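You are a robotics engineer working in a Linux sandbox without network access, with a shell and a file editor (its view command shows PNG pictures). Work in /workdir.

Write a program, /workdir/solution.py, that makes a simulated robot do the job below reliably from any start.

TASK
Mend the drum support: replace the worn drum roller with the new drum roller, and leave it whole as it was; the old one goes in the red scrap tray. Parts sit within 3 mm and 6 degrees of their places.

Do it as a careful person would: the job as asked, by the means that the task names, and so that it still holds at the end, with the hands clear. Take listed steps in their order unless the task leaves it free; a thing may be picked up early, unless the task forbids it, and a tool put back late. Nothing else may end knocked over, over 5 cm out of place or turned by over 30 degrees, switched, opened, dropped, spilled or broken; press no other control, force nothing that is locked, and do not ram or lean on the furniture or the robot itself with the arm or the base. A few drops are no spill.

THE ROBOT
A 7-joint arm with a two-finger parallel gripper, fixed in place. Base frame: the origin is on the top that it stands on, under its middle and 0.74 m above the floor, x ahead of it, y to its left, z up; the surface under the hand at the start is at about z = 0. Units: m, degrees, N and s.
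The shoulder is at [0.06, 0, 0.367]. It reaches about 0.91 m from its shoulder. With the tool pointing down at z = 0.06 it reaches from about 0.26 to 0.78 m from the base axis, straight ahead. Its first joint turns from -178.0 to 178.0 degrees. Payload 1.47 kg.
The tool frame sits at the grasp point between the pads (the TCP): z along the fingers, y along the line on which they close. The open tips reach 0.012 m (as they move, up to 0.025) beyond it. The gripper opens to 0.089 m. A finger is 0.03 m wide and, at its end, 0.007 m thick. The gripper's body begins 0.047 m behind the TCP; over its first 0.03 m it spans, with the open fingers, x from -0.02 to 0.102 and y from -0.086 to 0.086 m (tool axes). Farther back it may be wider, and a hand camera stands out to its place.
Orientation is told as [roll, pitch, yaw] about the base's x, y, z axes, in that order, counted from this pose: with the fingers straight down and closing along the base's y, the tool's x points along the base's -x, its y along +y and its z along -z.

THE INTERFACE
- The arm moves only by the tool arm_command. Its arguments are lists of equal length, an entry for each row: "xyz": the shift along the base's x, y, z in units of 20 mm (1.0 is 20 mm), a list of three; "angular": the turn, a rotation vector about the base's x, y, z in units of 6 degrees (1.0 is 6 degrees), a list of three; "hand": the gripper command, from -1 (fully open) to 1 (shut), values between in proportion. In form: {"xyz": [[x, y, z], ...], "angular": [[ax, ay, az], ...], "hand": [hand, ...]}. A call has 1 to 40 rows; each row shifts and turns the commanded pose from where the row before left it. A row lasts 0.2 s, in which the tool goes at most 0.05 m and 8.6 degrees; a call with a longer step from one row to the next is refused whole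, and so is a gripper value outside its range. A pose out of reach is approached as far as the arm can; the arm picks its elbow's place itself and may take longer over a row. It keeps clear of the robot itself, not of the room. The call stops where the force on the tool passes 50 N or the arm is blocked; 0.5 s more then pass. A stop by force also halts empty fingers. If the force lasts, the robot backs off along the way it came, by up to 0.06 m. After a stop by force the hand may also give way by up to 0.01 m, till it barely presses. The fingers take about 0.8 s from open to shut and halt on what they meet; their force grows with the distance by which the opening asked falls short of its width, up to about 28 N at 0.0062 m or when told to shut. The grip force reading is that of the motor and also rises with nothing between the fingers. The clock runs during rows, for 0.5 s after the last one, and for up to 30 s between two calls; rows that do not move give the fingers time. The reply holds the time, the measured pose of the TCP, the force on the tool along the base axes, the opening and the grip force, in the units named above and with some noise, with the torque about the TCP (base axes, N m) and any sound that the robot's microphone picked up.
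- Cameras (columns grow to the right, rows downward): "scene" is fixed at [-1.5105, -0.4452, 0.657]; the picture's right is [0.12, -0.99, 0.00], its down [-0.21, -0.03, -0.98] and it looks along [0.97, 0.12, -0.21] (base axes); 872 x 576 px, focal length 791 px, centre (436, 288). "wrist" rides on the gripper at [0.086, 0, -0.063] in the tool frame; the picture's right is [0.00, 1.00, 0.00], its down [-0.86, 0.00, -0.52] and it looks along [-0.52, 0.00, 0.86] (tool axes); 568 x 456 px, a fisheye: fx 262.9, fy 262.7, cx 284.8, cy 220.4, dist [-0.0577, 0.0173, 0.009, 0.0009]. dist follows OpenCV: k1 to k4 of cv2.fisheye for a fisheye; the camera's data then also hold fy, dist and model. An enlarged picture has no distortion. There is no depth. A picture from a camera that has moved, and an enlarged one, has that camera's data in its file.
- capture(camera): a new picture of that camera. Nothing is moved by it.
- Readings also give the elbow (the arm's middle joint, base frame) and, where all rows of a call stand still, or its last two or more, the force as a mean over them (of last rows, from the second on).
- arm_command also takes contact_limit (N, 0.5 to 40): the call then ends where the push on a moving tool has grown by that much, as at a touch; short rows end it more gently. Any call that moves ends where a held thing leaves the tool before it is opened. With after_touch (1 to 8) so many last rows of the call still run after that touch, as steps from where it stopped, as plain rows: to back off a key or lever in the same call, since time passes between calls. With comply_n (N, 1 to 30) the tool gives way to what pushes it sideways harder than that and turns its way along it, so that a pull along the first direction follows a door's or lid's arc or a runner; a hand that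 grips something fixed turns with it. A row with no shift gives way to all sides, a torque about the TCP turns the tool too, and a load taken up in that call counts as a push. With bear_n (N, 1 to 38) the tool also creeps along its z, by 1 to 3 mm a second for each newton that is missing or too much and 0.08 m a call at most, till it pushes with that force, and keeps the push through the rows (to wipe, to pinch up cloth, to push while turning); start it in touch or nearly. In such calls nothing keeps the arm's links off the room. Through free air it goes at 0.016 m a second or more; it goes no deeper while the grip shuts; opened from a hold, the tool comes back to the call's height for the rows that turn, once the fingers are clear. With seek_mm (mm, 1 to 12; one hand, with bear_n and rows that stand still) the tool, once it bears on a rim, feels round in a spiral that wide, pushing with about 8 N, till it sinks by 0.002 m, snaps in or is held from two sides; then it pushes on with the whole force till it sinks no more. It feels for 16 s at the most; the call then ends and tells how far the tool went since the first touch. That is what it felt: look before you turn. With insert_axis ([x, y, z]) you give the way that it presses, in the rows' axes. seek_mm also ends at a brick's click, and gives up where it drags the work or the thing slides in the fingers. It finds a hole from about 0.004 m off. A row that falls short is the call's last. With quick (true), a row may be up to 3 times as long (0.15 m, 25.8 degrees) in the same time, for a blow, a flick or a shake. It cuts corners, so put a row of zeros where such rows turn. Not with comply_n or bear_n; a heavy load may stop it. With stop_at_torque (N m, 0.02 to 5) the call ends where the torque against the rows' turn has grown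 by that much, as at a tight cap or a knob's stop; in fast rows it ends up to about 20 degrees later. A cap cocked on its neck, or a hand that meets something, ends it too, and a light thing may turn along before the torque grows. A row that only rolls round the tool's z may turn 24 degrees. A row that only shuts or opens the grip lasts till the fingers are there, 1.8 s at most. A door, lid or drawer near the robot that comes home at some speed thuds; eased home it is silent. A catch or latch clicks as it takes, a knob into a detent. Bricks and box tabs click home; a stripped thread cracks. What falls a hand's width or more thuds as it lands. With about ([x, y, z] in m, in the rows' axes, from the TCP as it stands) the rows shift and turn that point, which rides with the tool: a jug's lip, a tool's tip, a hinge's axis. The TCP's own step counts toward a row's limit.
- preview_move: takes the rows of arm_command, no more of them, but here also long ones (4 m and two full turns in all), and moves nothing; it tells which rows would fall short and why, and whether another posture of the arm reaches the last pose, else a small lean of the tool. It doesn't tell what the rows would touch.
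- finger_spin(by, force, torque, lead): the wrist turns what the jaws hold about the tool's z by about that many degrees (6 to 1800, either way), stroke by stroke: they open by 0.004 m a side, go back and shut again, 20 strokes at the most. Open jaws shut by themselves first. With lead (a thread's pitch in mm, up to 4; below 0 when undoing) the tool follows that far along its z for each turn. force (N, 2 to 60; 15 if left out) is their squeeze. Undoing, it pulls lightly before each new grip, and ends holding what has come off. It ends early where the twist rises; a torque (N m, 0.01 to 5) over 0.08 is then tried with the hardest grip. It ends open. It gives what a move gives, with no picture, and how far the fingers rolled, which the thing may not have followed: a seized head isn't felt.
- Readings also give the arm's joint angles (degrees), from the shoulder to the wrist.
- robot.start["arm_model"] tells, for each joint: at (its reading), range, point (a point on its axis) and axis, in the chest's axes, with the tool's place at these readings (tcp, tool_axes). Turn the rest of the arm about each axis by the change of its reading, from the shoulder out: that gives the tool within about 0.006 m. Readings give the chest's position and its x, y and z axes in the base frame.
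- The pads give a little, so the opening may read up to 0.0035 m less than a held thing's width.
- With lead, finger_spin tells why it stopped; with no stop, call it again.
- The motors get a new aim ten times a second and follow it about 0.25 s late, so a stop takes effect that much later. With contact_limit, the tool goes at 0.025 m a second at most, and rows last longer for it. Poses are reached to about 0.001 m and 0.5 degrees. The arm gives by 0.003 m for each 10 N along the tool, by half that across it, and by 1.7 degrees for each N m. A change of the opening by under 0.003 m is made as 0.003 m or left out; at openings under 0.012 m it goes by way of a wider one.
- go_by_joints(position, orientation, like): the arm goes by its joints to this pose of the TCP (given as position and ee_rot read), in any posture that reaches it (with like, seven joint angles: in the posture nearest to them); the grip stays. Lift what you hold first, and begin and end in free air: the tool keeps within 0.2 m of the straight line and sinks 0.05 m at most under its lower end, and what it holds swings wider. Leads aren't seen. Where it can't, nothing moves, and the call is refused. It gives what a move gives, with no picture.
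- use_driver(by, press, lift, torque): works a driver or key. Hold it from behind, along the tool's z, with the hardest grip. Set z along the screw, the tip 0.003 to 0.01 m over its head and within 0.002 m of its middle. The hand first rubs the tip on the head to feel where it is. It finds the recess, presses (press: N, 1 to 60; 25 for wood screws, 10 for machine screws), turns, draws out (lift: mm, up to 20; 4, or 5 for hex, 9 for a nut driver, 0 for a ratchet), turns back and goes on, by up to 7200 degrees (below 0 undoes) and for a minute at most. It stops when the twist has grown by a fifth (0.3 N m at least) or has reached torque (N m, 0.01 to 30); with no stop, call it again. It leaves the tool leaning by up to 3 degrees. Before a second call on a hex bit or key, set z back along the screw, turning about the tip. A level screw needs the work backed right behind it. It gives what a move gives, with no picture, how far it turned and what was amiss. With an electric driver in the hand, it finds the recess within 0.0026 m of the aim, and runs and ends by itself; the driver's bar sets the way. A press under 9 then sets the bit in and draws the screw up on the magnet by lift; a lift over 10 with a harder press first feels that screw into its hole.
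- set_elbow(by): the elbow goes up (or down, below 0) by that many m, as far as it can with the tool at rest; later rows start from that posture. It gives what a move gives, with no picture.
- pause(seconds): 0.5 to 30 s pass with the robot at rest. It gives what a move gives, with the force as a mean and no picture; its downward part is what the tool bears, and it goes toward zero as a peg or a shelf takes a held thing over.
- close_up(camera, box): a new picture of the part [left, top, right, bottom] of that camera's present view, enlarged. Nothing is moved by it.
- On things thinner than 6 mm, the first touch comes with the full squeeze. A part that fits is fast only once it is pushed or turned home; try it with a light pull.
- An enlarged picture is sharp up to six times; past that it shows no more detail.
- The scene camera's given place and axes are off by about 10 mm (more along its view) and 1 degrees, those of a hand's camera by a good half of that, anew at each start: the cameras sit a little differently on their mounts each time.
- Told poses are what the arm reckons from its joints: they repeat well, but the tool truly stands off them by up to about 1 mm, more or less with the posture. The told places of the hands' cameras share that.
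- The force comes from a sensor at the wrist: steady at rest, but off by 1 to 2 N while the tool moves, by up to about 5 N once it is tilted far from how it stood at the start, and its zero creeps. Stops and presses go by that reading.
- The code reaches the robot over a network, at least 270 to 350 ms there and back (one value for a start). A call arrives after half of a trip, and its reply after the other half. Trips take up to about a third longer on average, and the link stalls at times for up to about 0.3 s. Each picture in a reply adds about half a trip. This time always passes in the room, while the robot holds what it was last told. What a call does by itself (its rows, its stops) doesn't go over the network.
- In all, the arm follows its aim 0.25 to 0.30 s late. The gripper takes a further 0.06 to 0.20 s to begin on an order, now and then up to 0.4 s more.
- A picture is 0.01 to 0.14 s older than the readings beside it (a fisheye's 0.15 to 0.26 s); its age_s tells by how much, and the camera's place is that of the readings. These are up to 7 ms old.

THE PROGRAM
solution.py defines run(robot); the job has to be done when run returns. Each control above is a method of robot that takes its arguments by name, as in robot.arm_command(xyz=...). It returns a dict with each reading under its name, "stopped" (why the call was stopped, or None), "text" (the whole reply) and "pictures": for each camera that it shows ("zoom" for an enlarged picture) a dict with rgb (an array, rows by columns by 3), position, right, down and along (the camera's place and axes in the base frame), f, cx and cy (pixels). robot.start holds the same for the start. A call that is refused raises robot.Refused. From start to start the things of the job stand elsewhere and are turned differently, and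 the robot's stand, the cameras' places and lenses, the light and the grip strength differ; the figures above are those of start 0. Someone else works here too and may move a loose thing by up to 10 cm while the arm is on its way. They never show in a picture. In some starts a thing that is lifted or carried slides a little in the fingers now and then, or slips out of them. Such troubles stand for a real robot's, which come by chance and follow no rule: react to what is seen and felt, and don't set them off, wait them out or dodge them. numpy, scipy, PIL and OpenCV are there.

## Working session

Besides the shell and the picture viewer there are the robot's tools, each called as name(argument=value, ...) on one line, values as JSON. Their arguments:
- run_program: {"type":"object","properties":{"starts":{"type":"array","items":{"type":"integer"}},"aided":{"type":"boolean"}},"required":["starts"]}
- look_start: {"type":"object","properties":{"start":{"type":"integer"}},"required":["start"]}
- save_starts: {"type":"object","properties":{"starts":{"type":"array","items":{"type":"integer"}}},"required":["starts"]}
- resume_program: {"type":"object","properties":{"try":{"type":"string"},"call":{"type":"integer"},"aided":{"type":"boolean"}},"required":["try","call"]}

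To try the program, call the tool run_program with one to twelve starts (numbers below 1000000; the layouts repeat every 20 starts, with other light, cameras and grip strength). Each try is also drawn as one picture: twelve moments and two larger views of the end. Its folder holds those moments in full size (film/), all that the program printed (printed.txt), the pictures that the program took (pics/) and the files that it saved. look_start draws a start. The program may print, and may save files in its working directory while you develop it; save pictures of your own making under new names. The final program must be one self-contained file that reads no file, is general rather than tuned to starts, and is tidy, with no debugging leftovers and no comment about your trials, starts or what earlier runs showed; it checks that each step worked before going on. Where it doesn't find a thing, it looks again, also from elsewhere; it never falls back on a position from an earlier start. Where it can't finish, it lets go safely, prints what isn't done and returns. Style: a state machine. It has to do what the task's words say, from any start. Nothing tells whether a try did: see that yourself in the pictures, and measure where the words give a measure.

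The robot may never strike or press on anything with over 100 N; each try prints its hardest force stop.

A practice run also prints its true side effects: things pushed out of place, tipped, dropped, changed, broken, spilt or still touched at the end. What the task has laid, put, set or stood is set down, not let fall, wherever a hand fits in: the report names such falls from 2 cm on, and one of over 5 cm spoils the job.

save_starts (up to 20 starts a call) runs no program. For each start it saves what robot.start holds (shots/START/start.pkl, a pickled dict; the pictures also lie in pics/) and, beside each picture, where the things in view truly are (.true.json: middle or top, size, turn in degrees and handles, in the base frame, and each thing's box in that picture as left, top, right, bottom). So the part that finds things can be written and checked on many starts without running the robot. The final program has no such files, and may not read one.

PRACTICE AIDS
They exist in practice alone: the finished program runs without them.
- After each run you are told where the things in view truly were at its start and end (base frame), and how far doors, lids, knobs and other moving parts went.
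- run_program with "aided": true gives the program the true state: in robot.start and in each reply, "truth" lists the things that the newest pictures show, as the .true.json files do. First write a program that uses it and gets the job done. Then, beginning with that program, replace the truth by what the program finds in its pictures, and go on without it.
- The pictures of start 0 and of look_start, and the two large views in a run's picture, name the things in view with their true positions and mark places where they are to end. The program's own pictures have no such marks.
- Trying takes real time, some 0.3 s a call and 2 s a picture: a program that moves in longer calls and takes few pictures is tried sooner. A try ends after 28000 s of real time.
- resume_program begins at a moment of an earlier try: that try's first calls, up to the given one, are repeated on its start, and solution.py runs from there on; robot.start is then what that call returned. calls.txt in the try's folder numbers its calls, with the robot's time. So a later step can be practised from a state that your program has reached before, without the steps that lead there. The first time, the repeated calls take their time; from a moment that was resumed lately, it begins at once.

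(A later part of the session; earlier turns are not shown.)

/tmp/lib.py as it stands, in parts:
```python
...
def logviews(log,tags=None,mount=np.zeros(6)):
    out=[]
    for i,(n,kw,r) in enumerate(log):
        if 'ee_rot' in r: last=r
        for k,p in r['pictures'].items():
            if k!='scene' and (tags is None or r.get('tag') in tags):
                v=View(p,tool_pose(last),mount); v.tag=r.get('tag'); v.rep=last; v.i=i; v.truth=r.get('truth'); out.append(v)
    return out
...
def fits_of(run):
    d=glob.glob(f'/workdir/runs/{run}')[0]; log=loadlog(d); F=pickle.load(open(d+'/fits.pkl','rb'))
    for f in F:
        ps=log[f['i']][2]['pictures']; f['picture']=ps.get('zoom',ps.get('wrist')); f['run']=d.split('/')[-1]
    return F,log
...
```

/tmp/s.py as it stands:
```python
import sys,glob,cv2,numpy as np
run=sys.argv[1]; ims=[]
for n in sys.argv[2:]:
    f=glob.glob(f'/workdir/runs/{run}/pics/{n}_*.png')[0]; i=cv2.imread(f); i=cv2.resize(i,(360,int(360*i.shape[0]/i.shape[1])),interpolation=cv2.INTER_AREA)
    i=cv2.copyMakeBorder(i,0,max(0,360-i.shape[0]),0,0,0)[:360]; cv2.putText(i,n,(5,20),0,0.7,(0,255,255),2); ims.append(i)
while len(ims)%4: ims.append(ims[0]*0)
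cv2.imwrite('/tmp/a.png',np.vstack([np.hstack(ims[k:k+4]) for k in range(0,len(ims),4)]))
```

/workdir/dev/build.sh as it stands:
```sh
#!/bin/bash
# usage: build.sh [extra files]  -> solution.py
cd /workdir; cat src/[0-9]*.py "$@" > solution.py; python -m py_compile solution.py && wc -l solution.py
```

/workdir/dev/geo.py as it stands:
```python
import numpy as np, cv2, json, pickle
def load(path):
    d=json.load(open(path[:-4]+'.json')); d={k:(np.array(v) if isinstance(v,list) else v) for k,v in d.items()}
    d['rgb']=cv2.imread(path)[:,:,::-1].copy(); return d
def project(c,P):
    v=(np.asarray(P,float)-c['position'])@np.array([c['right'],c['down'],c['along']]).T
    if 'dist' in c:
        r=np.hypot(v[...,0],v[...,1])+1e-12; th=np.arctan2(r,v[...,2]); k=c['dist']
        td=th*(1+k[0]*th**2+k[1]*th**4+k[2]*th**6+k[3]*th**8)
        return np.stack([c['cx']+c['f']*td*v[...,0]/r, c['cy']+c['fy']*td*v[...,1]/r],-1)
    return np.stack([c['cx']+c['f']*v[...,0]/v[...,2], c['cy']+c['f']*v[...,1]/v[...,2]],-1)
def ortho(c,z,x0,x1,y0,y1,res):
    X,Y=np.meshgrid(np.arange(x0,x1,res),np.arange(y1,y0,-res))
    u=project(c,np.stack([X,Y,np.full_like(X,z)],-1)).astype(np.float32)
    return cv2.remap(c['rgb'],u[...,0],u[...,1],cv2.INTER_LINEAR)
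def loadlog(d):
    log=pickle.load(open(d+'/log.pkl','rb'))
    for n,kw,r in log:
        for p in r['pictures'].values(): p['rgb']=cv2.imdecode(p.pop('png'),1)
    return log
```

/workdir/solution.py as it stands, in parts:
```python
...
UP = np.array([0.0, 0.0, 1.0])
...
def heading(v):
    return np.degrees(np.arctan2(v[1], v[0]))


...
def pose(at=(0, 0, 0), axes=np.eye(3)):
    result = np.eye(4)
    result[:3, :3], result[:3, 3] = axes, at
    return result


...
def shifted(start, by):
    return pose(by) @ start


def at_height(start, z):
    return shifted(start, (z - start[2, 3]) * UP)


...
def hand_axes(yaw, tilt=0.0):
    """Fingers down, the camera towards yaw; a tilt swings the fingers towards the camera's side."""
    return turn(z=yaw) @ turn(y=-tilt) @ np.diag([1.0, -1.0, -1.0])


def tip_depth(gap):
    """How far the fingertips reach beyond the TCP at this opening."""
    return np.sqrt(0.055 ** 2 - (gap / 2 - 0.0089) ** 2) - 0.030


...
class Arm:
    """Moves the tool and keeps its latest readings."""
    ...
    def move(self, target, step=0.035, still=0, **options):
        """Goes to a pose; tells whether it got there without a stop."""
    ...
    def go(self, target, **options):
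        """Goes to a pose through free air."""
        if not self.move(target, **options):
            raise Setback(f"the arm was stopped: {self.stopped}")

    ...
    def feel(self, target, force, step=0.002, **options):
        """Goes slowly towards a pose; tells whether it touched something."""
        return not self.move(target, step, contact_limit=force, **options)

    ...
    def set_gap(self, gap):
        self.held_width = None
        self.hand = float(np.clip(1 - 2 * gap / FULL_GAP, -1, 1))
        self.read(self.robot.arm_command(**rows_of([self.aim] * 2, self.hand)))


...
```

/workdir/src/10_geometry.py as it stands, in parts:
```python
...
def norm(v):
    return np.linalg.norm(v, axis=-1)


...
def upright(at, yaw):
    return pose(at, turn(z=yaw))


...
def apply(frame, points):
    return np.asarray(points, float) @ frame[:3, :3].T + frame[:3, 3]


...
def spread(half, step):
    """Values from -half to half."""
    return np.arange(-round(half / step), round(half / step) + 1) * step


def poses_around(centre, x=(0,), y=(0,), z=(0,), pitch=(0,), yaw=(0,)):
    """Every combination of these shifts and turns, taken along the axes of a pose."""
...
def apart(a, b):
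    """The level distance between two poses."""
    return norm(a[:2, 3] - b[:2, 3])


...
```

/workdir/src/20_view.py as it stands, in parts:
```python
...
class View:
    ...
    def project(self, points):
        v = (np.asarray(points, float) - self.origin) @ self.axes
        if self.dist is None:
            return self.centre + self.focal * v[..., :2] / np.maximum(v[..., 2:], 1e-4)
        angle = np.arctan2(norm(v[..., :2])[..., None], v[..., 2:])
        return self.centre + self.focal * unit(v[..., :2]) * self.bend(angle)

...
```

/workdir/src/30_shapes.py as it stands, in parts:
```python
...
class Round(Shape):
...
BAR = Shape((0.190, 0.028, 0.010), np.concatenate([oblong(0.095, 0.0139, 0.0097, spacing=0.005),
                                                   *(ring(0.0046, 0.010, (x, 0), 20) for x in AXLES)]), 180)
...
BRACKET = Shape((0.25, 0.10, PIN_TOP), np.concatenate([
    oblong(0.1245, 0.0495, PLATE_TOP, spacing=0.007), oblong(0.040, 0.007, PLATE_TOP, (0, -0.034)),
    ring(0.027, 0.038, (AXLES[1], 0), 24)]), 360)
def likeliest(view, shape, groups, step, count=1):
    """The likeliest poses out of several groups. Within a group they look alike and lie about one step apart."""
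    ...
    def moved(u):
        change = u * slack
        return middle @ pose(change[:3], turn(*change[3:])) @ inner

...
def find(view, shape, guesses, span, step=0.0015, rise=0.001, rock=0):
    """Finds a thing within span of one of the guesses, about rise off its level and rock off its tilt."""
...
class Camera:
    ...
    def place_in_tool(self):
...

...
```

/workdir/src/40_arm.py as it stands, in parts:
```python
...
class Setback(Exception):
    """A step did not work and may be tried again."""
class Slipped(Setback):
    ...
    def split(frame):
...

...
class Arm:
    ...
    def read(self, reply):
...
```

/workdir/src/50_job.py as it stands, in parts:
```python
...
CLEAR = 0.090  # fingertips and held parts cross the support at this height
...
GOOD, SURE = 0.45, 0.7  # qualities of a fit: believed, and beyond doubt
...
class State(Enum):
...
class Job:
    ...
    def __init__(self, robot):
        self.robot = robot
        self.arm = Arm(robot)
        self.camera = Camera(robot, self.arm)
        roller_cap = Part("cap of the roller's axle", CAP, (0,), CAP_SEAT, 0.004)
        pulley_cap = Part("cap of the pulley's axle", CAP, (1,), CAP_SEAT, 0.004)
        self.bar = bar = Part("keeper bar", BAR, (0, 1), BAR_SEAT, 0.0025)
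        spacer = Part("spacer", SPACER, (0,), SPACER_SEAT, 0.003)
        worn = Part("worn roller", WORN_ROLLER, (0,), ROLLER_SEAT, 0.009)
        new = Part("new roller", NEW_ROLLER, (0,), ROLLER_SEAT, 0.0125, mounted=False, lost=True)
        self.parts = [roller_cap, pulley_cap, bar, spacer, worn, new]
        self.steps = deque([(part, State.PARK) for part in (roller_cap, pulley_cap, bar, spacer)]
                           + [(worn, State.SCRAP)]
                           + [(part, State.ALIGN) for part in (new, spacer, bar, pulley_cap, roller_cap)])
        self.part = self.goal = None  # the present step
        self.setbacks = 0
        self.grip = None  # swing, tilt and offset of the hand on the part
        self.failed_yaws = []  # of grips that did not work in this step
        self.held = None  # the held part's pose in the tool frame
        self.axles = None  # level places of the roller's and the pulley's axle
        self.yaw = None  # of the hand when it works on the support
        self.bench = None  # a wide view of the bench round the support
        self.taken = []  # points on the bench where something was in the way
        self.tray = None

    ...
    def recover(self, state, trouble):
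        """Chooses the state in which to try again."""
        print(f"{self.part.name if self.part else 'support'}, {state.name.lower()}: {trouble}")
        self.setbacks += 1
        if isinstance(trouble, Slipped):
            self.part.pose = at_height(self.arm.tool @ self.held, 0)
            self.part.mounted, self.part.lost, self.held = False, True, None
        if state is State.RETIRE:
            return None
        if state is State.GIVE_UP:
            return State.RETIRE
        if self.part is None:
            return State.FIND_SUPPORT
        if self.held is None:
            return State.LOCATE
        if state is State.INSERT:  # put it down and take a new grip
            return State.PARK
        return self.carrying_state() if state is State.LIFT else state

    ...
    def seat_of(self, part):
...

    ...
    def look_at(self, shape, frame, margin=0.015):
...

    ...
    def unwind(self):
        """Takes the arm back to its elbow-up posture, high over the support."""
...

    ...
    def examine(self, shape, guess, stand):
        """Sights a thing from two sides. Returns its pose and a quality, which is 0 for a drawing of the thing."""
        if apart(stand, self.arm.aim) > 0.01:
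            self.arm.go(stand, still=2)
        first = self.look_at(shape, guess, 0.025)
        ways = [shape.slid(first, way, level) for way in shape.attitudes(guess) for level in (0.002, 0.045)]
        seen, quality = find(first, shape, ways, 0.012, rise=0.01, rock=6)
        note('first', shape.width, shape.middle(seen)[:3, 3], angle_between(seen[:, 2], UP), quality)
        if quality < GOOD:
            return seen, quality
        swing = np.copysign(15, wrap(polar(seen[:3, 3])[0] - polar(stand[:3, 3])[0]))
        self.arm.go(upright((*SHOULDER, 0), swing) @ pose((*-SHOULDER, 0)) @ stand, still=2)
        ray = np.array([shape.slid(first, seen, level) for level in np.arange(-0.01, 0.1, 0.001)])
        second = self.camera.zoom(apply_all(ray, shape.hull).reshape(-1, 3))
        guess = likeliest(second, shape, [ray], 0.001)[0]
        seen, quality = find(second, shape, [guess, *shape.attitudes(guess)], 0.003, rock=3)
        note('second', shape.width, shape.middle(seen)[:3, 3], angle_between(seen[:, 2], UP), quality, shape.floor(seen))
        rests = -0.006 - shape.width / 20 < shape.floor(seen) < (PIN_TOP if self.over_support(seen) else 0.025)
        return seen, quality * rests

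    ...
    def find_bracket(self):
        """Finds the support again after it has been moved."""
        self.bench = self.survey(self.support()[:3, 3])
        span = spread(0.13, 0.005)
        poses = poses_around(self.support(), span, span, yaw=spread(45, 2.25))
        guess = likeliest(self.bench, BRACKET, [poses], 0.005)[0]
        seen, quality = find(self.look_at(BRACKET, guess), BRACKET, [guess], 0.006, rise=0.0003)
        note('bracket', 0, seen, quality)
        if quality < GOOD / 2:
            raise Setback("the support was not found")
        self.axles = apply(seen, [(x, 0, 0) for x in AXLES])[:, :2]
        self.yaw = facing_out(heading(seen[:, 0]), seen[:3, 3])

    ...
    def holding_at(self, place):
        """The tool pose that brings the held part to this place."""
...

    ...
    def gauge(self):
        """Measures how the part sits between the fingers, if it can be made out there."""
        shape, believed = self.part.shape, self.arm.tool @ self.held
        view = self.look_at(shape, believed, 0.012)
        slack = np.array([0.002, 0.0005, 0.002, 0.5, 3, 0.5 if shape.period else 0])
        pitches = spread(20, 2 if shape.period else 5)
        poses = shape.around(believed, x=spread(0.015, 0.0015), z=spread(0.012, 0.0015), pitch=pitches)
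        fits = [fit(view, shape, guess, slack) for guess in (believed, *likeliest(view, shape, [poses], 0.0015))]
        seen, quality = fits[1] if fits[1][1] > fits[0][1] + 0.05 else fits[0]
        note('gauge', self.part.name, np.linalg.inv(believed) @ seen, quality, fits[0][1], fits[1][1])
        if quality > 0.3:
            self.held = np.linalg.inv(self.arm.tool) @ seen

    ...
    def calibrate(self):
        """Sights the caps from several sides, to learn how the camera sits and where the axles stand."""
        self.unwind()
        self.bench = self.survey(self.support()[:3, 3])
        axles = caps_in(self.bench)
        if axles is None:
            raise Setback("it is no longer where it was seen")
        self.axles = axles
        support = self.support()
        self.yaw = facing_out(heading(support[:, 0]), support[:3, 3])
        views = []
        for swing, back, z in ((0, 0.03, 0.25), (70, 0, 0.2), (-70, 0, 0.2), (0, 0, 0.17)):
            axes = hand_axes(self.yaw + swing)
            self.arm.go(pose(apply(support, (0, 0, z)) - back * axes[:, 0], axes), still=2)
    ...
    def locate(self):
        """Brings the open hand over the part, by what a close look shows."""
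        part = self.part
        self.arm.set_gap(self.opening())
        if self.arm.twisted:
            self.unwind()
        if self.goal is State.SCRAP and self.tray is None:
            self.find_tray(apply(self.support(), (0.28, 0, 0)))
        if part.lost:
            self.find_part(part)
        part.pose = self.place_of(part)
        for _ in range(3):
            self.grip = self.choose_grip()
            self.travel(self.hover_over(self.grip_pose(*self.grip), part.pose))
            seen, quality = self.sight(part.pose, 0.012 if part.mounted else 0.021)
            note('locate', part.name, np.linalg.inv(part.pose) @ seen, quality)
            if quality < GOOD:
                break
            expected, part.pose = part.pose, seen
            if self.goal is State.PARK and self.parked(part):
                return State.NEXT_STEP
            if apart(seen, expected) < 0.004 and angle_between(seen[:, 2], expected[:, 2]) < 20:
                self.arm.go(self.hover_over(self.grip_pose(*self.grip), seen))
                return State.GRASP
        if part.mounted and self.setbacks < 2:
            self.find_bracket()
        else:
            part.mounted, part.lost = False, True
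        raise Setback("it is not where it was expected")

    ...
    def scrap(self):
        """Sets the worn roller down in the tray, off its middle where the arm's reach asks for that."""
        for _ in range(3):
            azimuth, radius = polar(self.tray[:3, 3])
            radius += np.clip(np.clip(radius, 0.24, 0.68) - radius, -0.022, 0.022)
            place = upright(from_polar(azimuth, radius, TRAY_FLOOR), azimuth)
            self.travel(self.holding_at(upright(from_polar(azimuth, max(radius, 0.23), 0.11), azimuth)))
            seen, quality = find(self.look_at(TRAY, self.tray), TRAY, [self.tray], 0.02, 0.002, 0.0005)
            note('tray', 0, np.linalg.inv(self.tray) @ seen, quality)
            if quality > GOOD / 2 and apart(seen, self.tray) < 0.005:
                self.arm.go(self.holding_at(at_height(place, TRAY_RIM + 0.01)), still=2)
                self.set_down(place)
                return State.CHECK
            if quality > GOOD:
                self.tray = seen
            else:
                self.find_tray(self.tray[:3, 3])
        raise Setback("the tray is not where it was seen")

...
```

View /tmp/a.png

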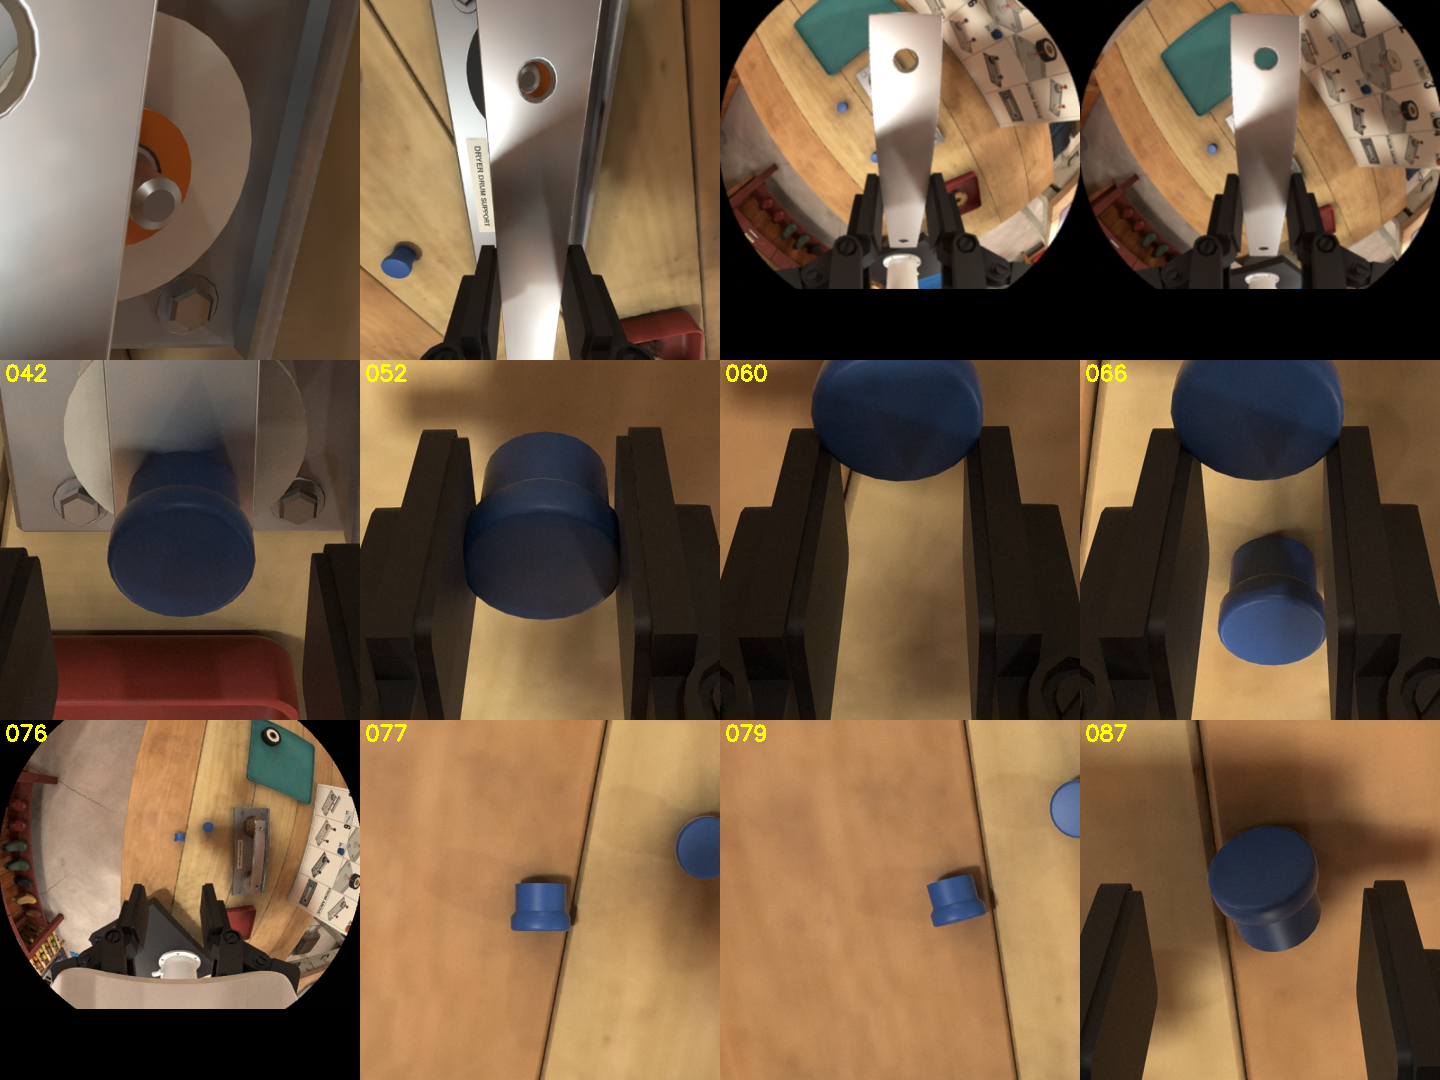

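```bash
cd /workdir && python /tmp/s.py 025_start67 139 155 157 159 162 164 166 168 377 379 394 401; tail -30 runs/025_start67/calls.txt | awk '{printf "%s %s; ",$1,substr($4,1,5)}'; ls runs/025_start67 runs/025_start67/film
```

```text
338 arm_c; 339 arm_c; 340 arm_c; 341 arm_c; 342 arm_c; 343 arm_c; 344 arm_c; 345 previ; 346 arm_c; 347 arm_c; 348 close; 349 arm_c; 350 arm_c; 351 arm_c; 352 arm_c; 353 arm_c; 354 arm_c; 355 close; 356 arm_c; 357 close; 358 arm_c; 359 arm_c; 360 arm_c; 361 arm_c; 362 arm_c; 363 arm_c; 364 arm_c; 365 arm_c; 366 arm_c; 367 arm_c; runs/025_start67:
calls.txt
film
film.png
pics
printed.txt
solution.py

runs/025_start67/film:
00_0s.png
01_26s.png
02_50s.png
03_85s.png
04_114s.png
05_153s.png
06_195s.png
07_255s.png
08_319s.png
09_439s.png
10_546s.png
11_642s.png
```

View /tmp/a.png

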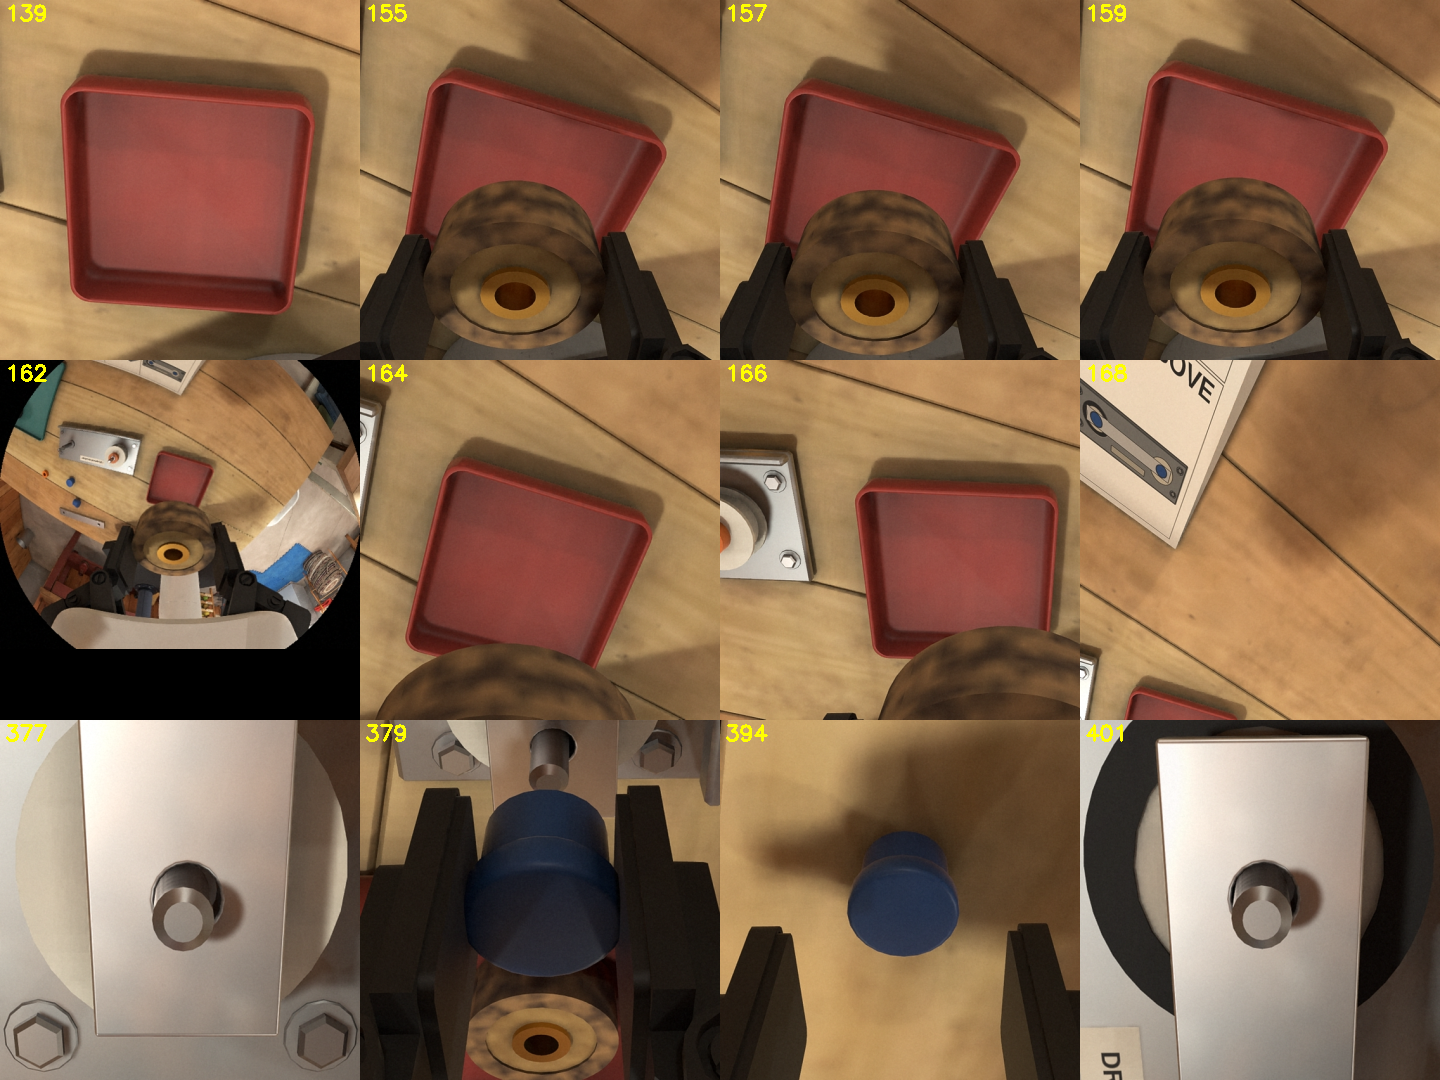

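```bash
cd /workdir && sed -n '328,345p' runs/025_start67/calls.txt | awk '{printf "%s %s %s; ",$1,$2,substr($4,1,5)}'; cat > dev/exp_fast.py <<'E'

def run(robot):
    arm=Arm(robot); yaw=heading(arm.tool[:,1])+90
    for p in ((0.3605,0.081),(0.438,0.21)):
        over=pose((*p,0.10+tip_depth(0)),hand_axes(yaw)); arm.go(over,still=2); arm.set_gap(0)
        arm.feel(shifted(over,-0.03*UP),3,0.001); print('top',round((arm.tool[2,3]-tip_depth(0))*1000,1))
        arm.go(over); arm.set_gap(0.041)
        arm.feel(at_height(over,0.0665+tip_depth(0.026)),6,0.004); arm.set_gap(0); s=arm.aim
        arm.feel(shifted(s,0.006*UP),6,0.001); print('pull',round((arm.tool[2,3]-s[2,3])*1000,1),arm.force,(arm.stopped or '')[:60],arm.sounds)
        arm.move(s,0.002); arm.set_gap(0.041); arm.go(over); arm.set_gap(0)
        arm.feel(shifted(over,-0.03*UP),30,0.001); print('press',round((arm.tool[2,3]-tip_depth(0))*1000,1),arm.sounds); arm.go(over)
E
cp solution.py /tmp/final_a.py; cat src/[0-9]*.py dev/exp_fast.py | grep -v -E '^\s*note\(' > solution.py
```

```text
328 578.4 arm_c; 329 579.9 arm_c; 330 581.3 arm_c; 331 585.6 arm_c; 332 585.9 close; 333 587.7 arm_c; 334 588.1 close; 335 589.4 arm_c; 336 590.6 arm_c; 337 593.2 arm_c; 338 594.7 arm_c; 339 595.7 arm_c; 340 597.2 arm_c; 341 598.8 arm_c; 342 603.1 arm_c; 343 604.3 arm_c; 344 605.9 arm_c; 345 606.5 previ; 
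```

resume_program(try="025_start67", call=367)

```text
start 67: the program ran to its end; ended at 701 s after 28 calls; force stops 0; side effects: none; picture: runs/026_start67/film.png
truly, at the start (base frame, m): support bracket middle [0.4, 0.145, 0.037], turned -121.0 degrees; new drum roller middle [0.65, 0.395, 0.016], turned -134.0 degrees; idler pulley middle [0.361, 0.081, 0.028], turned -121.0 degrees; keeper bar middle [0.4, 0.145, 0.057], turned -121.0 degrees; axle cap middle [0.438, 0.21, 0.073], turned -121.0 degrees; axle cap middle [0.361, 0.081, 0.073], turned -121.0 degrees; worn drum roller middle [0.438, 0.21, 0.028], turned -121.0 degrees; red scrap tray top [0.243, -0.043, 0.004], turned -121.0 degrees; drum support leaflet middle [0.671, -0.019, 0.133], turned -135.0 degrees; scrap tray middle [0.243, -0.043, 0.015], turned -121.0 degrees
truly, at the end (base frame, m): support bracket middle [0.399, 0.145, 0.037], turned -121.0 degrees; new drum roller middle [0.438, 0.21, 0.028], turned -109.0 degrees; idler pulley middle [0.36, 0.081, 0.028], turned -121.0 degrees; keeper bar middle [0.4, 0.145, 0.057], turned -121.0 degrees; axle cap middle [0.438, 0.21, 0.073], turned -121.0 degrees; axle cap middle [0.361, 0.081, 0.074], turned 78.0 degrees; worn drum roller middle [0.271, -0.052, 0.016], turned 161.0 degrees; red scrap tray top [0.244, -0.043, 0.004], turned -121.0 degrees; spares tray middle [0.658, 0.317, 0.007], turned -134.0 degrees; drum support leaflet middle [0.671, -0.019, 0.133], turned -135.0 degrees; scrap tray middle [0.244, -0.043, 0.015], turned -121.0 degrees
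top 83.9
pull 0.0 [-0.7  0.7 -0.4] stopped in row 4: the force on the tool changed by as much a 
press 83.6 
top 82.6
pull 0.2 [ 0.2  0.2 -0.1] stopped in row 4: the force on the tool changed by as much a 
press 82.6
```

```bash
cd /workdir && grep -h ' bracket ' runs/0[12]*/notes.txt | cut -c1-110 | tail -8; grep -h ' cal ' runs/021*/notes.txt runs/016*/notes.txt | awk 'NR%3==0{print $4}' | tr '\n' ' '; echo; grep -h ' tray ' runs/02*/notes.txt | awk '{print $4,$5,$NF}' | tr -d '[,' | awk '{printf "%.0f/%.2f ", sqrt($1*$1+$2*$2),$3}'; echo; grep -h ' pin keeper' runs/02*/notes.txt | awk '{printf "%.2f ",$NF}'
cat > /tmp/v.py <<'E'
exec(open('/tmp/lib.py').read())
# bracket quality with an empty hand, from wide views taken while parts are off
for run in sorted(glob.glob('/workdir/runs/021_*'))[::2]:
    F,log=fits_of(run.split('/')[-1]); m=F[-1]['mount']
    pins=[f for f in F if f['shape']=='PIN' and f['q']>0.6][2:4]
    a=np.array([p['pose'][:2,3] for p in pins]); sup=upright((*a.mean(0),0),heading(a[1]-a[0]))
    out=[]
    for v in [v for v in logviews(log,mount=m) if v.dist is not None and v.i>0]:
        if norm(v.project(sup[:3,3])-v.centre)>170: continue
        span=spread(0.13,0.005); g=likeliest(v,BRACKET,[poses_around(sup@pose((0.04,0.05,0)),span,span,yaw=spread(45,2.25))],0.005)[0]
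        s,q=find(v,BRACKET,[g],0.006,rise=0.0003); out.append('%d: %.1fmm q%.2f'%(v.i,apart(s,sup)*1000,q))
    print(run[-7:],out)
E
python /tmp/v.py
```

```text
83 bracket 0 [467.7, -240.7, -0.8] [0.0, 0.0, 156.3] 0.5509
83 bracket 0 [401.3, 145.3, -3.0] [-0.0, -0.0, -120.3] 0.5168
229 bracket 0 [391.0, -134.5, -0.2] [0.0, 0.0, 155.3] 0.5488
0.0005, -0.002, -0.0045, -0.0032, -0.005, 0.0029, -0.0021, 0.0019, -0.0011, 0.0022, -0.004, 0.0017, -0.0016, 0.0024, -0.0021, -0.0086, -0.0, 0.0006, 0.0019, 0.003, -0.0052, 0.0037, -0.0014, 0.0067, 
4/0.52 3/0.57 2/0.67 3/0.57 2/0.73 5/0.66 3/0.53 8/0.63 1/0.64 2/0.61 3/0.60 4/0.52 2/0.71 6/0.46 0/0.48 5/0.62 5/0.49 5/0.61 0/0.00 0/0.59 2/0.61 8/0.34 4/0.49 2/0.58 3/0.47 5/0.65 4/0.59 4/0.52 1/0.62 5/0.65 1/0.61 3/0.52 3/0.58 2/0.69 6/0.71 3/0.61 
0.80 0.80 1.00 0.97 0.88 0.87 0.75 0.84 0.99 1.00 0.98 0.99 0.88 0.78 0.92 0.88 0.83 0.86 1.00 0.99 0.82 0.82 0.97 1.00 0.76 0.86 0.89 0.86 0.90 0.86 0.93 0.74 0.97 0.99 0.91 0.87 1.00 1.00 0.98 0.98 0.92 0.88 0.90 0.79 0.91 0.81 0.97 0.98 start44 ['4: 3.1mm q0.55', '115: 1.9mm q0.70', '172: 0.7mm q0.66']
start46 ['4: 2.5mm q0.56', '113: 0.8mm q0.66']
start48 ['4: 4.2mm q0.62', '87: 2.5mm q0.70', '196: 1.4mm q0.65']
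start50 ['4: 73.9mm q0.66', '114: 76.2mm q0.66']
start52 ['4: 2.2mm q0.54', '92: 0.7mm q0.66', '119: 2.1mm q0.70']
start54 ['4: 1.5mm q0.63', '114: 1.8mm q0.71']
```

```bash
cd /workdir && python - <<'E'
def sub(f,a,b):
    s=open(f).read(); assert s.count(a)==1,(f,a,s.count(a)); open(f,'w').write(s.replace(a,b))
J='src/50_job.py'
sub(J,'''        self.yaw = None  # of the hand when it works on the support
''','''        self.support_lost = False  # whether the support has to be found again
        self.yaw = None  # of the hand when it works on the support
''')
sub(J,'''        if state is State.INSERT:  # put it down and take a new grip
''','''        if state in (State.ALIGN, State.INSERT):  # put it down, look again and take a new grip
''')
sub(J,'''        """Finds the support again after it has been moved."""
        self.bench =''','''        """Finds the support again, in case it has been moved. The hand has to be empty for a clear view."""
        self.support_lost = False
        self.bench =''')
sub(J,'''        if quality < GOOD / 2:
            raise Setback("the support was not found")''','''        if quality < GOOD:
            raise Setback("the support was not found")''')
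sub(J,'''            self.unwind()
        if self.goal is State.SCRAP and self.tray is None:''','''            self.unwind()
        if self.support_lost:
            self.find_bracket()
        if self.goal is State.SCRAP and self.tray is None:''')
sub(J,'''        if part.mounted and self.setbacks < 2:
            self.find_bracket()
''','''        if part.mounted and self.setbacks < 2:
            self.support_lost = True
''')
sub(J,'''        part = self.part
        for axle in part.axles:
            long = part.shape is BAR
            tool = self.holding_at(at_height(self.seat_of(part), 0.12 if long else CLEAR))
            eye, ray = apply(tool, self.camera.place_in_tool()), tool[:3, :3] @ (-0.2, 0.3 * long, 1)
''','''        part, lens = self.part, self.camera.place_in_tool()
        height, aside = (0.12, np.copysign(0.32, lens[1])) if part.shape is BAR else (CLEAR, 0)
        for axle in part.axles:
            tool = self.holding_at(at_height(self.seat_of(part), height))
            eye, ray = apply(tool, lens), tool[:3, :3] @ (-0.2, aside, 1)
''')
sub(J,'''                self.find_bracket()
                raise Setback("the axle is not''','''                self.support_lost = True
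                raise Setback("the axle is not''')
sub(J,'apart(seen, self.tray) < 0.005:','apart(seen, self.tray) < 0.01:')
sub(J,'view = self.look_at(shape, believed, 0.012)','view = self.look_at(shape, believed, 0.018)')
sub(J,'x=spread(0.015, 0.0015), z=spread(0.012, 0.0015)','x=spread(0.0195, 0.0015), z=spread(0.012, 0.0015)')
E
dev/build.sh dev/hook.py
```

```text
1374 solution.py
```

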